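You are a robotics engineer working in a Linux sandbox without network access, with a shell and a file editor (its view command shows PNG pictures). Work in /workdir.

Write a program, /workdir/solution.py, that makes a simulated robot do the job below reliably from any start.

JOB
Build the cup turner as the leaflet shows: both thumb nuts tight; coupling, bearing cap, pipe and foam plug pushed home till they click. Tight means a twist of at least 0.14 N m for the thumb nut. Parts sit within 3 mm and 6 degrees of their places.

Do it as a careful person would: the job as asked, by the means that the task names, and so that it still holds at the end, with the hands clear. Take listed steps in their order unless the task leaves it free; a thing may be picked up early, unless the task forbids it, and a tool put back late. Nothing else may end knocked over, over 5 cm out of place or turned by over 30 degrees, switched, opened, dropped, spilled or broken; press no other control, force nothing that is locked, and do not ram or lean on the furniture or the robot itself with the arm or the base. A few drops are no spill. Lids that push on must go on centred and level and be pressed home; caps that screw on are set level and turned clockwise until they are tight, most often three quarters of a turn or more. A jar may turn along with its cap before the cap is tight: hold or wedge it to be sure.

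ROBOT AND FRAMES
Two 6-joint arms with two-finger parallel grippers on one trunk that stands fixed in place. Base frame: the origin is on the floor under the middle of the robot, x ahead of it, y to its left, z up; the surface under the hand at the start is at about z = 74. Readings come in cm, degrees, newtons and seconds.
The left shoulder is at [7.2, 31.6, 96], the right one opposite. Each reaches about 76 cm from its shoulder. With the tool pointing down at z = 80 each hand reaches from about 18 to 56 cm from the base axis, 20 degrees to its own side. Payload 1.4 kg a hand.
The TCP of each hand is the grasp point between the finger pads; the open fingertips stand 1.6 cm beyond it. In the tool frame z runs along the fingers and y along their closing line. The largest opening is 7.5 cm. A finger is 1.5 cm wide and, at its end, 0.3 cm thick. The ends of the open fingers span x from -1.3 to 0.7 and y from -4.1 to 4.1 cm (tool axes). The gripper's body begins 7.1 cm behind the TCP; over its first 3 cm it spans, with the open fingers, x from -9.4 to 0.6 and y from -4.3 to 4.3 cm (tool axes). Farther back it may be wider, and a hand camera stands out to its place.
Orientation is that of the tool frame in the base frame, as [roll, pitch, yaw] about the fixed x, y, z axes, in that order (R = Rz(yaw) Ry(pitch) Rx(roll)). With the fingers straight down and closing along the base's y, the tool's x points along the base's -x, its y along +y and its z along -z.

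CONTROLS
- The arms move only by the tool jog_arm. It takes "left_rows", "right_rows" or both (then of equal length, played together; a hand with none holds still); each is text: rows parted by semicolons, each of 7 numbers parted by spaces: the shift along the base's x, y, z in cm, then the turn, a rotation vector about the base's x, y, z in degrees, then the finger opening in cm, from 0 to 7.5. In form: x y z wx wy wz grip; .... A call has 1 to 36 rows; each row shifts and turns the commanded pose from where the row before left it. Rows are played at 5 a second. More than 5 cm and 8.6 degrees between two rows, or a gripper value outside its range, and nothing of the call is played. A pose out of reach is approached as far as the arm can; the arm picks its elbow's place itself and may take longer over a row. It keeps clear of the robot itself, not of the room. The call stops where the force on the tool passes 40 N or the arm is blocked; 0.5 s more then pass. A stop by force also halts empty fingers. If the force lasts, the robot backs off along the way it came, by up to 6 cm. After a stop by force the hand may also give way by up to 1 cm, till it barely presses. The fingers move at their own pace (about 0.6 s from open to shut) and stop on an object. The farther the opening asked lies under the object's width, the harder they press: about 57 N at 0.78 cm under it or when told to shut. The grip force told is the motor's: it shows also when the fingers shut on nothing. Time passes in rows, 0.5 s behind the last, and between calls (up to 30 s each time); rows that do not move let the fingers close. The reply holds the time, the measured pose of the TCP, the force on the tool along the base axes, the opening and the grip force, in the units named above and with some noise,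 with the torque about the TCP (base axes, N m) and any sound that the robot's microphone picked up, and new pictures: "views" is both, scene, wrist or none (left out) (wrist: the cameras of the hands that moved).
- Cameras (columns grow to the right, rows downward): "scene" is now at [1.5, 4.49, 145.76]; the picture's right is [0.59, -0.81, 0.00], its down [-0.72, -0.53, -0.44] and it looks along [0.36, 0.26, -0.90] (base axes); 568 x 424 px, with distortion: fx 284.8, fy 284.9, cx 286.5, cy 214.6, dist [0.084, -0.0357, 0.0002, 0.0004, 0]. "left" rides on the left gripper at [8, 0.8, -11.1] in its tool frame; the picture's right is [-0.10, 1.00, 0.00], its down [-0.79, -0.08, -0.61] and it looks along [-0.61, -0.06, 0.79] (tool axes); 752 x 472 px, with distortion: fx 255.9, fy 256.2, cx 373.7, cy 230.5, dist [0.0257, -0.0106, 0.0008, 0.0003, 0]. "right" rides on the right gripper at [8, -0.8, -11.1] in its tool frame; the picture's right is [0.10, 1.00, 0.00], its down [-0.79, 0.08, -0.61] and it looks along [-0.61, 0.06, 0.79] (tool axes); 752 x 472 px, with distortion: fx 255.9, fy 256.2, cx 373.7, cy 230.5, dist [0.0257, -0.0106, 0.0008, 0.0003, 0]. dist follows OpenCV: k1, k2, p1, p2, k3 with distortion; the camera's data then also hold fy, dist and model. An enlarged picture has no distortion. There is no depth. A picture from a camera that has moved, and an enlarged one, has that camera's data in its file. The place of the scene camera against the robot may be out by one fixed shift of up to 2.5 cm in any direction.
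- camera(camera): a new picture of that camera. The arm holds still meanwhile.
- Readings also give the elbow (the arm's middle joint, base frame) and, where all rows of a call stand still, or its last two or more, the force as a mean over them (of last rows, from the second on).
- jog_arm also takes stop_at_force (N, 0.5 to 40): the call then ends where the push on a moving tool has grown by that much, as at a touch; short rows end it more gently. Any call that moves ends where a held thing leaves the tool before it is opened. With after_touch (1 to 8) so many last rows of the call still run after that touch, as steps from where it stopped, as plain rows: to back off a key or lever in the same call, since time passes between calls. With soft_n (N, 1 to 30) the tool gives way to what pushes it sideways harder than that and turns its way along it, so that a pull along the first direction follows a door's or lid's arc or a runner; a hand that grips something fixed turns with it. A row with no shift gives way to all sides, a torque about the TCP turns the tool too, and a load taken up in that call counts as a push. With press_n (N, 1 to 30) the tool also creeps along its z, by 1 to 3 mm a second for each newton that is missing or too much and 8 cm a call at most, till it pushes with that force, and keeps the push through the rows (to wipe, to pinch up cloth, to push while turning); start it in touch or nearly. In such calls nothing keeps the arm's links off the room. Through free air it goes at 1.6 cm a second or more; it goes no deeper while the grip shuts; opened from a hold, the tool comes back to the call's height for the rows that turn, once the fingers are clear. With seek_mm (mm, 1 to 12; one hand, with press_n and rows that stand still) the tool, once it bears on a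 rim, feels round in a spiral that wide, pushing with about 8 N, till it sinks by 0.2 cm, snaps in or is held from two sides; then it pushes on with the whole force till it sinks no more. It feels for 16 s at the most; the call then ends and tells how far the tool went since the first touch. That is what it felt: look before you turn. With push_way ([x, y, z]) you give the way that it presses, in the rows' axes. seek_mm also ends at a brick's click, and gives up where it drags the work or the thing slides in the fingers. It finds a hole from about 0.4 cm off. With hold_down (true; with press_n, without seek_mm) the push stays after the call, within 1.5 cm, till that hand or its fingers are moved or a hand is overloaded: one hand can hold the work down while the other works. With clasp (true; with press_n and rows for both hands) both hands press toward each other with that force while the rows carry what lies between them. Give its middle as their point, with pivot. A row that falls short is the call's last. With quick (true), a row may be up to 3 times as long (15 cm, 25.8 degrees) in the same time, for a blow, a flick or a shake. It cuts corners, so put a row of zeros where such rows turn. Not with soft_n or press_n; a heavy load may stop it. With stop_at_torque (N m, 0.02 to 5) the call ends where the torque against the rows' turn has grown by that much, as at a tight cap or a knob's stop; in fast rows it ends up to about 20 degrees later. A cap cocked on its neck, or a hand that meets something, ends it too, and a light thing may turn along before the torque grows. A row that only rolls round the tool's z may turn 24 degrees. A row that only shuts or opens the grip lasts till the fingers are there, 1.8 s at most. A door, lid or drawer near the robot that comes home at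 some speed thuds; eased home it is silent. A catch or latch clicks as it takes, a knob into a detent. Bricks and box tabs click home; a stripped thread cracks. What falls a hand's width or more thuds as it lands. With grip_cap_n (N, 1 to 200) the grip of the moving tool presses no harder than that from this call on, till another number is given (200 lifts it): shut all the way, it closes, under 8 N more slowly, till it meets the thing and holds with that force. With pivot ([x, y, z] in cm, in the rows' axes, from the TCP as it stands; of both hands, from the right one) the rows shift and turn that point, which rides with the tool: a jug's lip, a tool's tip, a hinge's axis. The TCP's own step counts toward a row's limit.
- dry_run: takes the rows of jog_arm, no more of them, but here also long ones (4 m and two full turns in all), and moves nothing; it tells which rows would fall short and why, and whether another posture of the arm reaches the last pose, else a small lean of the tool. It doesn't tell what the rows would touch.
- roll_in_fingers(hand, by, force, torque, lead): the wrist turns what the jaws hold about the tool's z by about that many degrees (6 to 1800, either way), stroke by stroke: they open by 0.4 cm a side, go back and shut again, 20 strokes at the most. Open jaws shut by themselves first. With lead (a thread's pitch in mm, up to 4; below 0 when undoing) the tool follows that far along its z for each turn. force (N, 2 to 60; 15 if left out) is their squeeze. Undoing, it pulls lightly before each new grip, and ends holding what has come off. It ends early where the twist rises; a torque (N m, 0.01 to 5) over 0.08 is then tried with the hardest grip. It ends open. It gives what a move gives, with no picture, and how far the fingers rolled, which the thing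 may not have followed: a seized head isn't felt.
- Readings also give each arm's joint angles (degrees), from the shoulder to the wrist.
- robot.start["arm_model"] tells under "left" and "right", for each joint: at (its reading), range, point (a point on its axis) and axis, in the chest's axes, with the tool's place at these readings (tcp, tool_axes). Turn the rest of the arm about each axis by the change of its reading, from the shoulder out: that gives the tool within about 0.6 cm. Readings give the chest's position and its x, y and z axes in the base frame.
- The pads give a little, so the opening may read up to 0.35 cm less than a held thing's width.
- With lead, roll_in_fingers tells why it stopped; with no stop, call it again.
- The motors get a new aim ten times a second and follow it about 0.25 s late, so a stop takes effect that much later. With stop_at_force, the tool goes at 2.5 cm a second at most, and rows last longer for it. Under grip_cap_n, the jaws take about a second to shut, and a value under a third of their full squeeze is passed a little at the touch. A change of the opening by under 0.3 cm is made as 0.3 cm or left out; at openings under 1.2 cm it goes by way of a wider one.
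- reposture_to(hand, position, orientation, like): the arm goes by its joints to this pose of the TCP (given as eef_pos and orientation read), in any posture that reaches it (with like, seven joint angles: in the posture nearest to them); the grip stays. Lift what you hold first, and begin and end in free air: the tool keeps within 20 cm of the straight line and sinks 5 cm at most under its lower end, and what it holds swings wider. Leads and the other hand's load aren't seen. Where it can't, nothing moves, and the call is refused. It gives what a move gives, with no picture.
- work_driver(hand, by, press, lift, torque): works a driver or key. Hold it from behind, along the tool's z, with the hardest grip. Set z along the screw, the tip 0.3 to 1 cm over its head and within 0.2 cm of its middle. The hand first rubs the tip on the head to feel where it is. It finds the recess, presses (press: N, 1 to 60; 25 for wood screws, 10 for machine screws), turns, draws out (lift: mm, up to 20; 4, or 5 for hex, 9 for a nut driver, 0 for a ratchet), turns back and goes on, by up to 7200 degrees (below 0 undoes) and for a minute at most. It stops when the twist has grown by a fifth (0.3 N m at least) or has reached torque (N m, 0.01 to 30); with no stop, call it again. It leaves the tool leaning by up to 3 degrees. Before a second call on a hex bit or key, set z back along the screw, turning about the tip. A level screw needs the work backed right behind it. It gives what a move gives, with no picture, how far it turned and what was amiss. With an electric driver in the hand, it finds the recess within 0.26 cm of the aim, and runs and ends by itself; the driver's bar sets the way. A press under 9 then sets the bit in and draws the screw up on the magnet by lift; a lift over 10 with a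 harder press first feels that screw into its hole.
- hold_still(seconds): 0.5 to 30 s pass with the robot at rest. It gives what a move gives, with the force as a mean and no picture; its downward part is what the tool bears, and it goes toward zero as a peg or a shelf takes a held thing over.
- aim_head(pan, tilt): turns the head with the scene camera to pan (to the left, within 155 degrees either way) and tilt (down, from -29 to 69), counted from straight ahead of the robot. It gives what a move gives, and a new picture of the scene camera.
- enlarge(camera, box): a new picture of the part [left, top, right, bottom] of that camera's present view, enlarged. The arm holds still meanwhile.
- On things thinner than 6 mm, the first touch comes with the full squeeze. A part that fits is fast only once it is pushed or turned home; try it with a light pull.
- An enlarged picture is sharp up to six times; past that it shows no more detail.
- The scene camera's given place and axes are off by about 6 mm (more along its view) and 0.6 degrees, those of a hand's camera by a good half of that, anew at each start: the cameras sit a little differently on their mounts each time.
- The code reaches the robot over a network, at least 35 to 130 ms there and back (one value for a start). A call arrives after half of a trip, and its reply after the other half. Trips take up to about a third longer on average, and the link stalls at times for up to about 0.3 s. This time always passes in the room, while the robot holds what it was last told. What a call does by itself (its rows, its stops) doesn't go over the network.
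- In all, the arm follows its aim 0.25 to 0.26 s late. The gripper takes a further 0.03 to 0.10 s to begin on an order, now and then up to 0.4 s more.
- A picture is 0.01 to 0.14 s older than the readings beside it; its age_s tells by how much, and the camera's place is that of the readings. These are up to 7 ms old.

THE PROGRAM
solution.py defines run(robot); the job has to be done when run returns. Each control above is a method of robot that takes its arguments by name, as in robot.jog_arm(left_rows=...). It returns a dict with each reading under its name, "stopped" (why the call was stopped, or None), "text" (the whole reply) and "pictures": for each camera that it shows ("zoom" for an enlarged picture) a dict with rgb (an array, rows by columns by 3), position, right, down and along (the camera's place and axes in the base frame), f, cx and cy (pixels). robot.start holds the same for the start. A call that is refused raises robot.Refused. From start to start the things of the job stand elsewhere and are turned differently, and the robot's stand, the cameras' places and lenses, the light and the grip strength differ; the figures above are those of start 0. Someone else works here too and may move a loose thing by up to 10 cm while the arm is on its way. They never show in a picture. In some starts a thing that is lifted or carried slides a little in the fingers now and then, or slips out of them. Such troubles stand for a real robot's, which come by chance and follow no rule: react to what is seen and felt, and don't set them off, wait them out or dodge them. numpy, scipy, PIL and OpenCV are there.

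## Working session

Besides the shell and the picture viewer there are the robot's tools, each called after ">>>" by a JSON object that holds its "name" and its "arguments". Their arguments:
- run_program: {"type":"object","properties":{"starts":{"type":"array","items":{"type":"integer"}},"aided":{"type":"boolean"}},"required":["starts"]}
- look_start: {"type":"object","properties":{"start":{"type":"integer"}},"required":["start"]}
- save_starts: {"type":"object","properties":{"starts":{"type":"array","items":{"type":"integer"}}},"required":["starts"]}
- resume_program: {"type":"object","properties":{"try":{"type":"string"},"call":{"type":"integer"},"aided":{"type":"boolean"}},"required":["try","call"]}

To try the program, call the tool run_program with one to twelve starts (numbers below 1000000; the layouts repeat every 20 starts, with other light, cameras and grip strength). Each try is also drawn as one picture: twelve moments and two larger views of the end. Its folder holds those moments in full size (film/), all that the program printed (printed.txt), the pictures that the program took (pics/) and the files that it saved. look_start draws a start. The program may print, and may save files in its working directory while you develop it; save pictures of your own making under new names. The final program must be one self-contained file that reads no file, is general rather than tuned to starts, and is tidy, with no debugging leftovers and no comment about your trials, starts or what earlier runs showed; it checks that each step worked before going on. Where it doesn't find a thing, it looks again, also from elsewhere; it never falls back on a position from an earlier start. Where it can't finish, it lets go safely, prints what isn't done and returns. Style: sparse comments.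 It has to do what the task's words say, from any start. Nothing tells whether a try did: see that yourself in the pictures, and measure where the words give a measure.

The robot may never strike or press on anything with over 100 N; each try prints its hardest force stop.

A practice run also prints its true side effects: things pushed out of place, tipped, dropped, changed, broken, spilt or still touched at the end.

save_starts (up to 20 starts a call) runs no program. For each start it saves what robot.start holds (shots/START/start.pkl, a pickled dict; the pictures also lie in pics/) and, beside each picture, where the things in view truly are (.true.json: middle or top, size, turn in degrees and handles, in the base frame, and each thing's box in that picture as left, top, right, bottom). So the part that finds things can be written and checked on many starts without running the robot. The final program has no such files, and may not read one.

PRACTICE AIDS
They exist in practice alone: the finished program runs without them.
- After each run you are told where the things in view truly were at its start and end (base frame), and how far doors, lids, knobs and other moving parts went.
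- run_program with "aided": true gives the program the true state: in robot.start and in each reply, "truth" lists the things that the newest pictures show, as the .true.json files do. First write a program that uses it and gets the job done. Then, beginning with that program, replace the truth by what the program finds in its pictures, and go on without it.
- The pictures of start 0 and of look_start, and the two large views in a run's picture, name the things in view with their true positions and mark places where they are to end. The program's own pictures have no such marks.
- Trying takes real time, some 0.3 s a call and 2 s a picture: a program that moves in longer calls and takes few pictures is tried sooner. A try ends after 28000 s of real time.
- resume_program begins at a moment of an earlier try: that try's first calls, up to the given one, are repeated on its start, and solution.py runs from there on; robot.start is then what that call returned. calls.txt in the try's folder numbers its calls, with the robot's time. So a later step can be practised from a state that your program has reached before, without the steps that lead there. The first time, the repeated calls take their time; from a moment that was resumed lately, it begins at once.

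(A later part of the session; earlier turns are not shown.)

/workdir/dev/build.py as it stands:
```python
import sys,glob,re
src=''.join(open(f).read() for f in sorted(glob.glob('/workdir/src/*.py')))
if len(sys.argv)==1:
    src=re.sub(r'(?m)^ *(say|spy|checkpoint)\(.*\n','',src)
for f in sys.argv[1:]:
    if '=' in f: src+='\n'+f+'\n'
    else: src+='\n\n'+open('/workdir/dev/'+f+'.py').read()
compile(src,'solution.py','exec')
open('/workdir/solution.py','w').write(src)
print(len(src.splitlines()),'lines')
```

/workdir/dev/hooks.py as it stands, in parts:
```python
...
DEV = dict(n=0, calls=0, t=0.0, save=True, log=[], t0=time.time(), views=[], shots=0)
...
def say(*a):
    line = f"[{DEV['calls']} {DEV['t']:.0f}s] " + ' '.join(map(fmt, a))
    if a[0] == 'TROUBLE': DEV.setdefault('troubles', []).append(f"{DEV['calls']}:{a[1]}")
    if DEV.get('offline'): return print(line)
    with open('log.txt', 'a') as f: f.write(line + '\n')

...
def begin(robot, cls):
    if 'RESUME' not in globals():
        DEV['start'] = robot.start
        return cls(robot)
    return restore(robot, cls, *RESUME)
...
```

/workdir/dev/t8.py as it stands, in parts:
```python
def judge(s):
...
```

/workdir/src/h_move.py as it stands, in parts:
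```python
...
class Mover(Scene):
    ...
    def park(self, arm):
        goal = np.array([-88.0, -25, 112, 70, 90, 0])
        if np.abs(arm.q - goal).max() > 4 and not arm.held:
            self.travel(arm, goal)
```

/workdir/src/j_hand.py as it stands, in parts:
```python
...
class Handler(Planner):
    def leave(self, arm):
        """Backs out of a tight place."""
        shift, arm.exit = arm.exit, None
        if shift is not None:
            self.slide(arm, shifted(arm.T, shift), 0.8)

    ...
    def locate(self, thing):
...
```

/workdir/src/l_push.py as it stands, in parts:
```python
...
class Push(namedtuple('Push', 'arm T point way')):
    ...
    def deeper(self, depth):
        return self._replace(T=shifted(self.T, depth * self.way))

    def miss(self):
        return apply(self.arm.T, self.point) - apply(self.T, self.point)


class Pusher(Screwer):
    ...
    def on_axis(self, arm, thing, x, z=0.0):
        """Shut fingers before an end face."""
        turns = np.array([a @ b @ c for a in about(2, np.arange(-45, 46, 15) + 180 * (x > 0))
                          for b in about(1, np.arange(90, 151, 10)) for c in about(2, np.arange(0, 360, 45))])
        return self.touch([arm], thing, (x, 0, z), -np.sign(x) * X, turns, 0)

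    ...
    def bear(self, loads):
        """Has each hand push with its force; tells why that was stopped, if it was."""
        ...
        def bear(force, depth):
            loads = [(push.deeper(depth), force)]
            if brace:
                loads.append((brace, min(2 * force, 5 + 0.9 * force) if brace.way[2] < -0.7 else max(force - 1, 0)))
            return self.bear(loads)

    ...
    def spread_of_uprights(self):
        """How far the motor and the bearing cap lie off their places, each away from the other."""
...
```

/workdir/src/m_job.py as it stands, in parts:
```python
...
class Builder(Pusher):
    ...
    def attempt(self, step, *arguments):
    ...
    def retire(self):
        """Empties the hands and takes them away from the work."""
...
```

>>> {"name": "resume_program", "arguments": {"try": "061_start95", "call": 787, "aided": true}}

```text
start 95: the program ran to its end; ended at 2081 s after 61 calls; force stops 0; side effects: none; picture: runs/066_start95/film.png
truly, at the start (base frame, cm): turner base middle [41.5, 16.9, 75.0], turned 13.0 degrees; motor upright middle [47.7, 54.3, 81.0], turned -84.0 degrees; pipe upright middle [48.4, 47.3, 80.0], turned -84.0 degrees; drip tray middle [34.7, -7.7, 76.7], turned 75.0 degrees; geared motor middle [49.3, 39.2, 79.0], turned 101.0 degrees; clamp bar middle [34.0, 51.0, 76.4], turned -99.0 degrees; bearing bush middle [45.5, -20.4, 77.6], turned -115.0 degrees; thumb nut middle [39.8, 36.9, 76.4], turned 133.0 degrees; thumb nut middle [34.6, 31.8, 75.1], turned -173.0 degrees; shaft coupling middle [45.8, -13.4, 77.1], turned 88.0 degrees; bearing cap middle [30.8, 41.4, 76.4], turned -124.0 degrees; banded pipe middle [53.8, -12.2, 76.8], turned -115.0 degrees;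 green foam plug middle [46.1, -5.2, 78.6], turned -92.0 degrees; pipe parts board middle [44.3, -11.8, 75.0], turned -92.0 degrees; motor parts board middle [42.6, 45.7, 75.4], turned -84.0 degrees; purple t-shirt middle [45.1, -49.0, 76.8], its own corners (two of the hem, then the upper outer ends) [[43.3, -55.3, 74.2], [52.0, -52.4, 74.2], [54.7, -49.4, 74.1], [36.9, -53.4, 74.1]], the middle of its top edge [47.2, -39.0, 74.2], 20% lying open
truly, at the end (base frame, cm): turner base middle [44.3, 15.9, 75.0], turned -90.0 degrees; motor upright middle [44.4, 27.4, 81.3], turned -90.0 degrees; pipe upright middle [44.3, 16.4, 80.3], turned -90.0 degrees; drip tray middle [44.3, 7.4, 76.6], turned 90.0 degrees; geared motor middle [44.4, 26.6, 83.6], turned -112.0 degrees; clamp bar middle [44.3, 27.4, 86.6], turned -91.0 degrees; bearing bush middle [44.3, 16.4, 83.6], turned -1.0 degrees; thumb nut middle [48.1, 27.4, 87.8], turned 96.0 degrees; thumb nut middle [40.7, 27.4, 87.8], turned -47.0 degrees; shaft coupling middle [44.4, 24.0, 83.6], turned 9.0 degrees; bearing cap middle [44.3, 16.4, 85.8], turned 89.0 degrees; banded pipe middle [44.3, 14.0, 83.5], turned 1.0 degrees; green foam plug middle [44.2, 5.2, 83.5], turned 178.0 degrees
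JUDGE bush[ 0.2  0.  -0. ] cap[ 0.2  0.  -0. ]
JUDGE all within 0.2
done 1520s real, cpu 30
```

```bash
cd /workdir; grep -v '  pic' runs/066_start95/log.txt | cut -c1-200 | head -60
```

```text
[787 0s] resumed [-0.01 -0.04  0.03  0.02  0.   -0.01]
[787 0s] resumed [ 0.02 -0.02 -0.03  0.03  0.02  0.02]
[787 0s]    route right 2.60 82 (2.92 1.99)
[788 1910s]    route left 2.60 52 (2.31 3.00)
[791 1920s]       refit 0.25 0.73 120 0.04
[792 1920s]       refit 0.70 0.68 112 0.05
[793 1920s]       refit 0.70 0.63 118 0.04
[793 1920s] lean -0.28 0.20 ([-0.06  0.06 -0.01 -0.52 -1.68  0.11] [ 0.02  0.06 -0.04 -0.27  1.03 -0.1 ])
[793 1920s] touch left 5.33 [ 0.2  -0.85 -0.48] [ 0.15 -0.46  0.87]
[793 1920s]    route left 2.60 63 (3.00 2.00)
[797 1934s] force 0 -0.03
[799 1937s]    route left 2.60 2 (1.50 1.99)
[802 1945s] JUDGE (bush[ 0.2  0.  -0. ] cap[ 0.2  0.  -0. ])
[802 1945s]    route left 2.60 64 (1.81 3.00)
[804 1952s]       refit 0.25 0.75 152 0.02
[805 1952s]       again False (pipe foam)
[805 1952s]       refit 0.70 0.64 106 0.14
[806 1952s]       refit 0.70 0.63 117 0.01
[806 1952s] lean -0.02 0.27 ([-0.03  0.04  0.02 -0.63  0.05  0.11] [ 0.04  0.09 -0.05 -0.46  1.34 -0.15])
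[806 1952s] touch left 5.12 [ 0.45 -0.82 -0.35] [ 0.18 -0.3   0.94]
[806 1952s]    route left 2.60 57 (3.00 0.64)
[810 1969s] touch right 7.58 [ 0.67  0.66 -0.34] [-0.68  0.36 -0.64]
[810 1969s]    route right 2.60 86 (1.88 0.63)
[815 1984s] straighten [0. 0.] (0.07 -0.09) [ 1.   2.7 -1.1] [-1.1 -0.8 -1. ]
[816 1986s] straighten [0.  0.5] (0.00 0.18) [-1.1 -2.2  0.9] [-0.1 -1.  -0.1]
[819 1990s]    route right 2.20 102 (0.55 1.99)
[821 2001s]    route left 2.60 76 (-0.00 3.00)
[824 2011s]       refit 0.25 0.74 145 0.02
[825 2011s]       refit 0.70 0.65 108 0.02
[826 2011s]       refit 0.70 0.61 111 0.02
[826 2011s] lean -0.03 -0.27 ([-0.03  0.03  0.04 -0.57 -0.04  0.12] [-0.    0.08 -0.02 -0.39 -1.57 -0.16])
[826 2011s] touch left 5.07 [ 0.45 -0.82 -0.35] [ 0.2  -0.3   0.93]
[826 2011s]    route left 2.60 55 (3.00 0.68)
[829 2025s] touch right 7.34 [ 0.48  0.8  -0.37] [-0.19 -0.32 -0.93]
[829 2025s]    route right 2.60 75 (1.81 0.53)
[834 2040s] straighten [0. 0.] (0.05 -0.09) [-0.4  0.5  0.1] [-0.5 -0.9  0.1]
[835 2042s] straighten [0.  0.5] (0.03 0.10) [ 0.7  2.9 -1.9] [-0.1 -1.   0.7]
[838 2046s]    route right 2.60 98 (-0.18 1.99)
[840 2057s]    route left 2.60 87 (-0.34 3.00)
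[843 2067s]       refit 0.25 0.71 153 0.05
[844 2067s]       refit 0.70 0.67 107 0.02
[845 2067s]       refit 0.70 0.65 118 0.01
[845 2067s] lean -0.07 0.01 ([-0.08  0.01  0.08 -0.62  0.07  0.07] [-0.03  0.05  0.01 -0.45  0.23 -0.1 ])
[845 2067s]    route left 2.60 23 (3.00 1.99)
[848 2081s] JUDGE ()
```

```bash
cd /workdir && cat > dev/tA.py <<'EOF'
def main(robot):
    s = begin(robot, Builder)
    s.locate(s.base)
    off = s.spread_of_uprights()
    s.park(s.right)
    push = s.on_axis(s.left, s.things['motor'], -1.7).deeper(off[0] + 0.7)
    for f in (0, 1, 1.5):
        s.bear([(push, f)])
        say('force', f, push.miss() @ push.way)
    s.bear([(push.deeper(-1.0), 0)])
    s.leave(s.left)
    s.park(s.left)
    judge(s)
    s.attempt(s.straighten)
    s.retire()
    judge(s)
EOF
python dev/build.py hooks t8 tA MAXT=7 MAXS=3600 "RESUME=('061_start95',787)"
```

```text
3081 lines
```

>>> {"name": "resume_program", "arguments": {"try": "061_start95", "call": 787, "aided": true}}

```text
start 95: the program ran to its end; ended at 1971 s after 24 calls; force stops 0; side effects: none; picture: runs/067_start95/film.png
truly, at the start (base frame, cm): turner base middle [41.5, 16.9, 75.0], turned 13.0 degrees; motor upright middle [47.7, 54.3, 81.0], turned -84.0 degrees; pipe upright middle [48.4, 47.3, 80.0], turned -84.0 degrees; drip tray middle [34.7, -7.7, 76.7], turned 75.0 degrees; geared motor middle [49.3, 39.2, 79.0], turned 101.0 degrees; clamp bar middle [34.0, 51.0, 76.4], turned -99.0 degrees; bearing bush middle [45.5, -20.4, 77.6], turned -115.0 degrees; thumb nut middle [39.8, 36.9, 76.4], turned 133.0 degrees; thumb nut middle [34.6, 31.8, 75.1], turned -173.0 degrees; shaft coupling middle [45.8, -13.4, 77.1], turned 88.0 degrees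; bearing cap middle [30.8, 41.4, 76.4], turned -124.0 degrees; banded pipe middle [53.8, -12.2, 76.8], turned -115.0 degrees; green foam plug middle [46.1, -5.2, 78.6], turned -92.0 degrees; pipe parts board middle [44.3, -11.8, 75.0], turned -92.0 degrees; motor parts board middle [42.6, 45.7, 75.4], turned -84.0 degrees; purple t-shirt middle [45.1, -49.0, 76.8], its own corners (two of the hem, then the upper outer ends) [[43.3, -55.3, 74.2], [52.0, -52.4, 74.2], [54.7, -49.4, 74.1], [36.9, -53.4, 74.1]], the middle of its top edge [47.2, -39.0, 74.2], 20% lying open
truly, at the end (base frame, cm): turner base middle [44.3, 15.9, 75.0], turned -90.0 degrees; motor upright middle [44.4, 27.3, 81.3], turned -90.0 degrees; pipe upright middle [44.3, 16.3, 80.3], turned -90.0 degrees; drip tray middle [44.3, 7.4, 76.6], turned 90.0 degrees; geared motor middle [44.4, 26.6, 83.6], turned 115.0 degrees; clamp bar middle [44.3, 27.4, 86.6], turned -91.0 degrees; bearing bush middle [44.3, 16.3, 83.6], turned 0.0 degrees; thumb nut middle [48.1, 27.3, 87.8], turned 96.0 degrees; thumb nut middle [40.7, 27.4, 87.8], turned -47.0 degrees; shaft coupling middle [44.4, 24.0, 83.6], turned 7.0 degrees; bearing cap middle [44.3, 16.3, 85.8], turned 89.0 degrees; banded pipe middle [44.3, 14.0, 83.5], turned 1.0 degrees; green foam plug middle [44.2, 5.2, 83.5], turned 178.0 degrees
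JUDGE all within 0.2
JUDGE all within 0.2
done 57s real, cpu 14
```

```bash
cd /workdir && grep -v '  pic' runs/067_start95/log.txt | cut -c1-200 | head -60
```

```text
[787 0s] resumed [-0.01 -0.04  0.03  0.02  0.   -0.01]
[787 0s] resumed [ 0.02 -0.02 -0.03  0.03  0.02  0.02]
[787 0s]    route right 2.60 82 (2.92 1.99)
[788 1911s]    route left 2.60 52 (2.30 3.00)
[791 1921s]       refit 0.25 0.71 124 0.04
[792 1921s]       refit 0.70 0.66 114 0.05
[793 1921s]       refit 0.70 0.62 117 0.03
[793 1921s] lean -0.29 0.19 ([-0.07  0.07 -0.02 -0.55 -1.67  0.14] [ 0.02  0.06 -0.03 -0.27  1.03 -0.1 ])
[793 1921s] touch left 5.31 [ 0.21 -0.85 -0.48] [ 0.15 -0.46  0.88]
[793 1921s]    route left 2.60 65 (3.00 1.98)
[797 1936s] force 0 -0.25
[798 1937s] force 1 0.01
[799 1939s] force 1.50 0.16
[801 1942s]    route left 2.60 3 (1.35 1.99)
[804 1950s] JUDGE ()
[804 1950s]    route left 2.60 38 (1.87 3.00)
[806 1957s]       refit 0.25 0.76 148 0.02
[807 1957s]       again False (pipe foam)
[807 1957s]       refit 0.70 0.64 108 0.12
[808 1957s]       refit 0.70 0.64 115 0.02
[808 1957s] lean 0.03 0.09 ([ 0.01  0.04  0.02 -0.56  0.11  0.1 ] [ 0.05  0.09 -0.05 -0.38  0.21 -0.14])
[808 1957s]    route left 2.60 59 (3.00 1.99)
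[811 1971s] JUDGE ()
```

```bash
cd /workdir && cat > dev/tA.py <<'EOF'
def main(robot):
    s = begin(robot, Builder)
    real, fake = s.spread_of_uprights, [np.array([-0.25, 0.0])]
    def sp():
        off = real()
        DEV['k'] = DEV.get('k', 0) + 1
        return fake.pop() if fake and DEV['k'] == 2 else off
    s.spread_of_uprights = sp
    s.attempt(s.straighten)
    s.retire()
    judge(s)
EOF
python dev/build.py hooks t8 tA MAXT=7 MAXS=3600 "RESUME=('061_start95',787)"
```

```text
3076 lines
```

>>> {"name": "resume_program", "arguments": {"try": "061_start95", "call": 787, "aided": true}}

```text
start 95: the program ran to its end; ended at 2039 s after 44 calls; force stops 0; side effects: none; picture: runs/068_start95/film.png
truly, at the start (base frame, cm): turner base middle [41.5, 16.9, 75.0], turned 13.0 degrees; motor upright middle [47.7, 54.3, 81.0], turned -84.0 degrees; pipe upright middle [48.4, 47.3, 80.0], turned -84.0 degrees; drip tray middle [34.7, -7.7, 76.7], turned 75.0 degrees; geared motor middle [49.3, 39.2, 79.0], turned 101.0 degrees; clamp bar middle [34.0, 51.0, 76.4], turned -99.0 degrees; bearing bush middle [45.5, -20.4, 77.6], turned -115.0 degrees; thumb nut middle [39.8, 36.9, 76.4], turned 133.0 degrees; thumb nut middle [34.6, 31.8, 75.1], turned -173.0 degrees; shaft coupling middle [45.8, -13.4, 77.1], turned 88.0 degrees; bearing cap middle [30.8, 41.4, 76.4], turned -124.0 degrees; banded pipe middle [53.8, -12.2, 76.8], turned -115.0 degrees; green foam plug middle [46.1, -5.2, 78.6], turned -92.0 degrees; pipe parts board middle [44.3, -11.8, 75.0], turned -92.0 degrees; motor parts board middle [42.6, 45.7, 75.4], turned -84.0 degrees; purple t-shirt middle [45.1, -49.0, 76.8], its own corners (two of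 the hem, then the upper outer ends) [[43.3, -55.3, 74.2], [52.0, -52.4, 74.2], [54.7, -49.4, 74.1], [36.9, -53.4, 74.1]], the middle of its top edge [47.2, -39.0, 74.2], 20% lying open
truly, at the end (base frame, cm): turner base middle [44.3, 15.9, 75.0], turned -90.0 degrees; motor upright middle [44.4, 27.4, 81.3], turned -90.0 degrees; pipe upright middle [44.3, 16.4, 80.3], turned -90.0 degrees; drip tray middle [44.3, 7.4, 76.6], turned 90.0 degrees; geared motor middle [44.4, 26.6, 83.6], turned 136.0 degrees; clamp bar middle [44.3, 27.4, 86.6], turned -91.0 degrees; bearing bush middle [44.3, 16.3, 83.6], turned 0.0 degrees; thumb nut middle [48.1, 27.3, 87.8], turned 96.0 degrees; thumb nut middle [40.7, 27.4, 87.8], turned -47.0 degrees; shaft coupling middle [44.4, 24.0, 83.6], turned 6.0 degrees; bearing cap middle [44.3, 16.4, 85.8], turned 89.0 degrees; banded pipe middle [44.3, 14.0, 83.5], turned 1.0 degrees; green foam plug middle [44.2, 5.2, 83.5], turned 178.0 degrees
JUDGE all within 0.2
done 103s real, cpu 25
```

```bash
cd /workdir && grep -v '  pic' runs/068_start95/log.txt | grep -v refit | cut -c1-200 | head -60; python dev/build.py hooks t8 MAXT=7 MAXS=3600
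```

```text
[787 0s] resumed [-0.01 -0.04  0.03  0.02  0.   -0.01]
[787 0s] resumed [ 0.02 -0.02 -0.03  0.03  0.02  0.02]
[787 0s]    route right 2.60 82 (2.92 1.99)
[788 1910s]    route left 2.60 52 (2.31 3.00)
[793 1920s] lean -0.29 0.19 ([-0.07  0.07 -0.02 -0.54 -1.7   0.1 ] [ 0.01  0.06 -0.03 -0.28  1.02 -0.11])
[793 1920s] touch left 5.33 [ 0.2  -0.85 -0.48] [ 0.15 -0.46  0.88]
[793 1920s]    route left 2.60 65 (3.00 1.99)
[796 1932s] touch right 7.58 [ 0.67  0.66 -0.34] [-0.68  0.36 -0.64]
[796 1932s]    route right 2.60 98 (1.94 0.67)
[801 1948s] straighten [0. 0.] (-0.03 -0.18) [ 1.2  1.9 -0.6] [-1.5 -2.1  0.4]
[802 1949s] straighten [0.  0.5] (-0.07 0.03) [-0.4 -1.   0.1] [ 0.9 -0.1 -0.3]
[803 1951s] straighten [0.5 0.5] (0.06 0.04) [ 0.4 -0.9  0.4] [-0.3  0.5 -0.2]
[806 1955s]    route right 2.60 86 (0.62 1.99)
[808 1965s]    route left 2.60 53 (1.40 3.00)
[812 1972s] lean -0.01 0.05 ([ 0.16  0.05  0.05 -0.21 -1.3   0.34] [ 0.02  0.09 -0.04 -0.07  0.15 -0.17])
[812 1972s]    route left 2.60 24 (3.00 1.99)
[813 1984s] touch right 8.09 [ 0.47  0.8  -0.37] [-0.19 -0.32 -0.93]
[813 1984s]    route right 2.20 55 (1.93 0.88)
[816 1996s]       again False (pipe bush)
[818 2003s] straighten [0.] (-0.15) [0.5 0.4 0.4] [-0.6 -1.6  0.1]
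[819 2005s] straighten [0.5] (-0.15) [0.9 1.  0.9] [-2.4 -1.6 -2. ]
[820 2006s] straighten [1.] (0.05) [1.3 0.4 1.2] [-0.6 -0.6  0.4]
[822 2010s]    route right 2.20 35 (0.17 1.99)
[824 2020s]    route left 2.60 70 (1.82 3.00)
[828 2027s] lean -0.04 0.06 ([-0.04  0.06  0.01 -0.49 -0.02  0.06] [ 0.03  0.1  -0.06 -0.27  0.16 -0.09])
[828 2027s]    route left 2.60 62 (3.00 1.99)
[831 2039s] JUDGE ()
3061 lines
```

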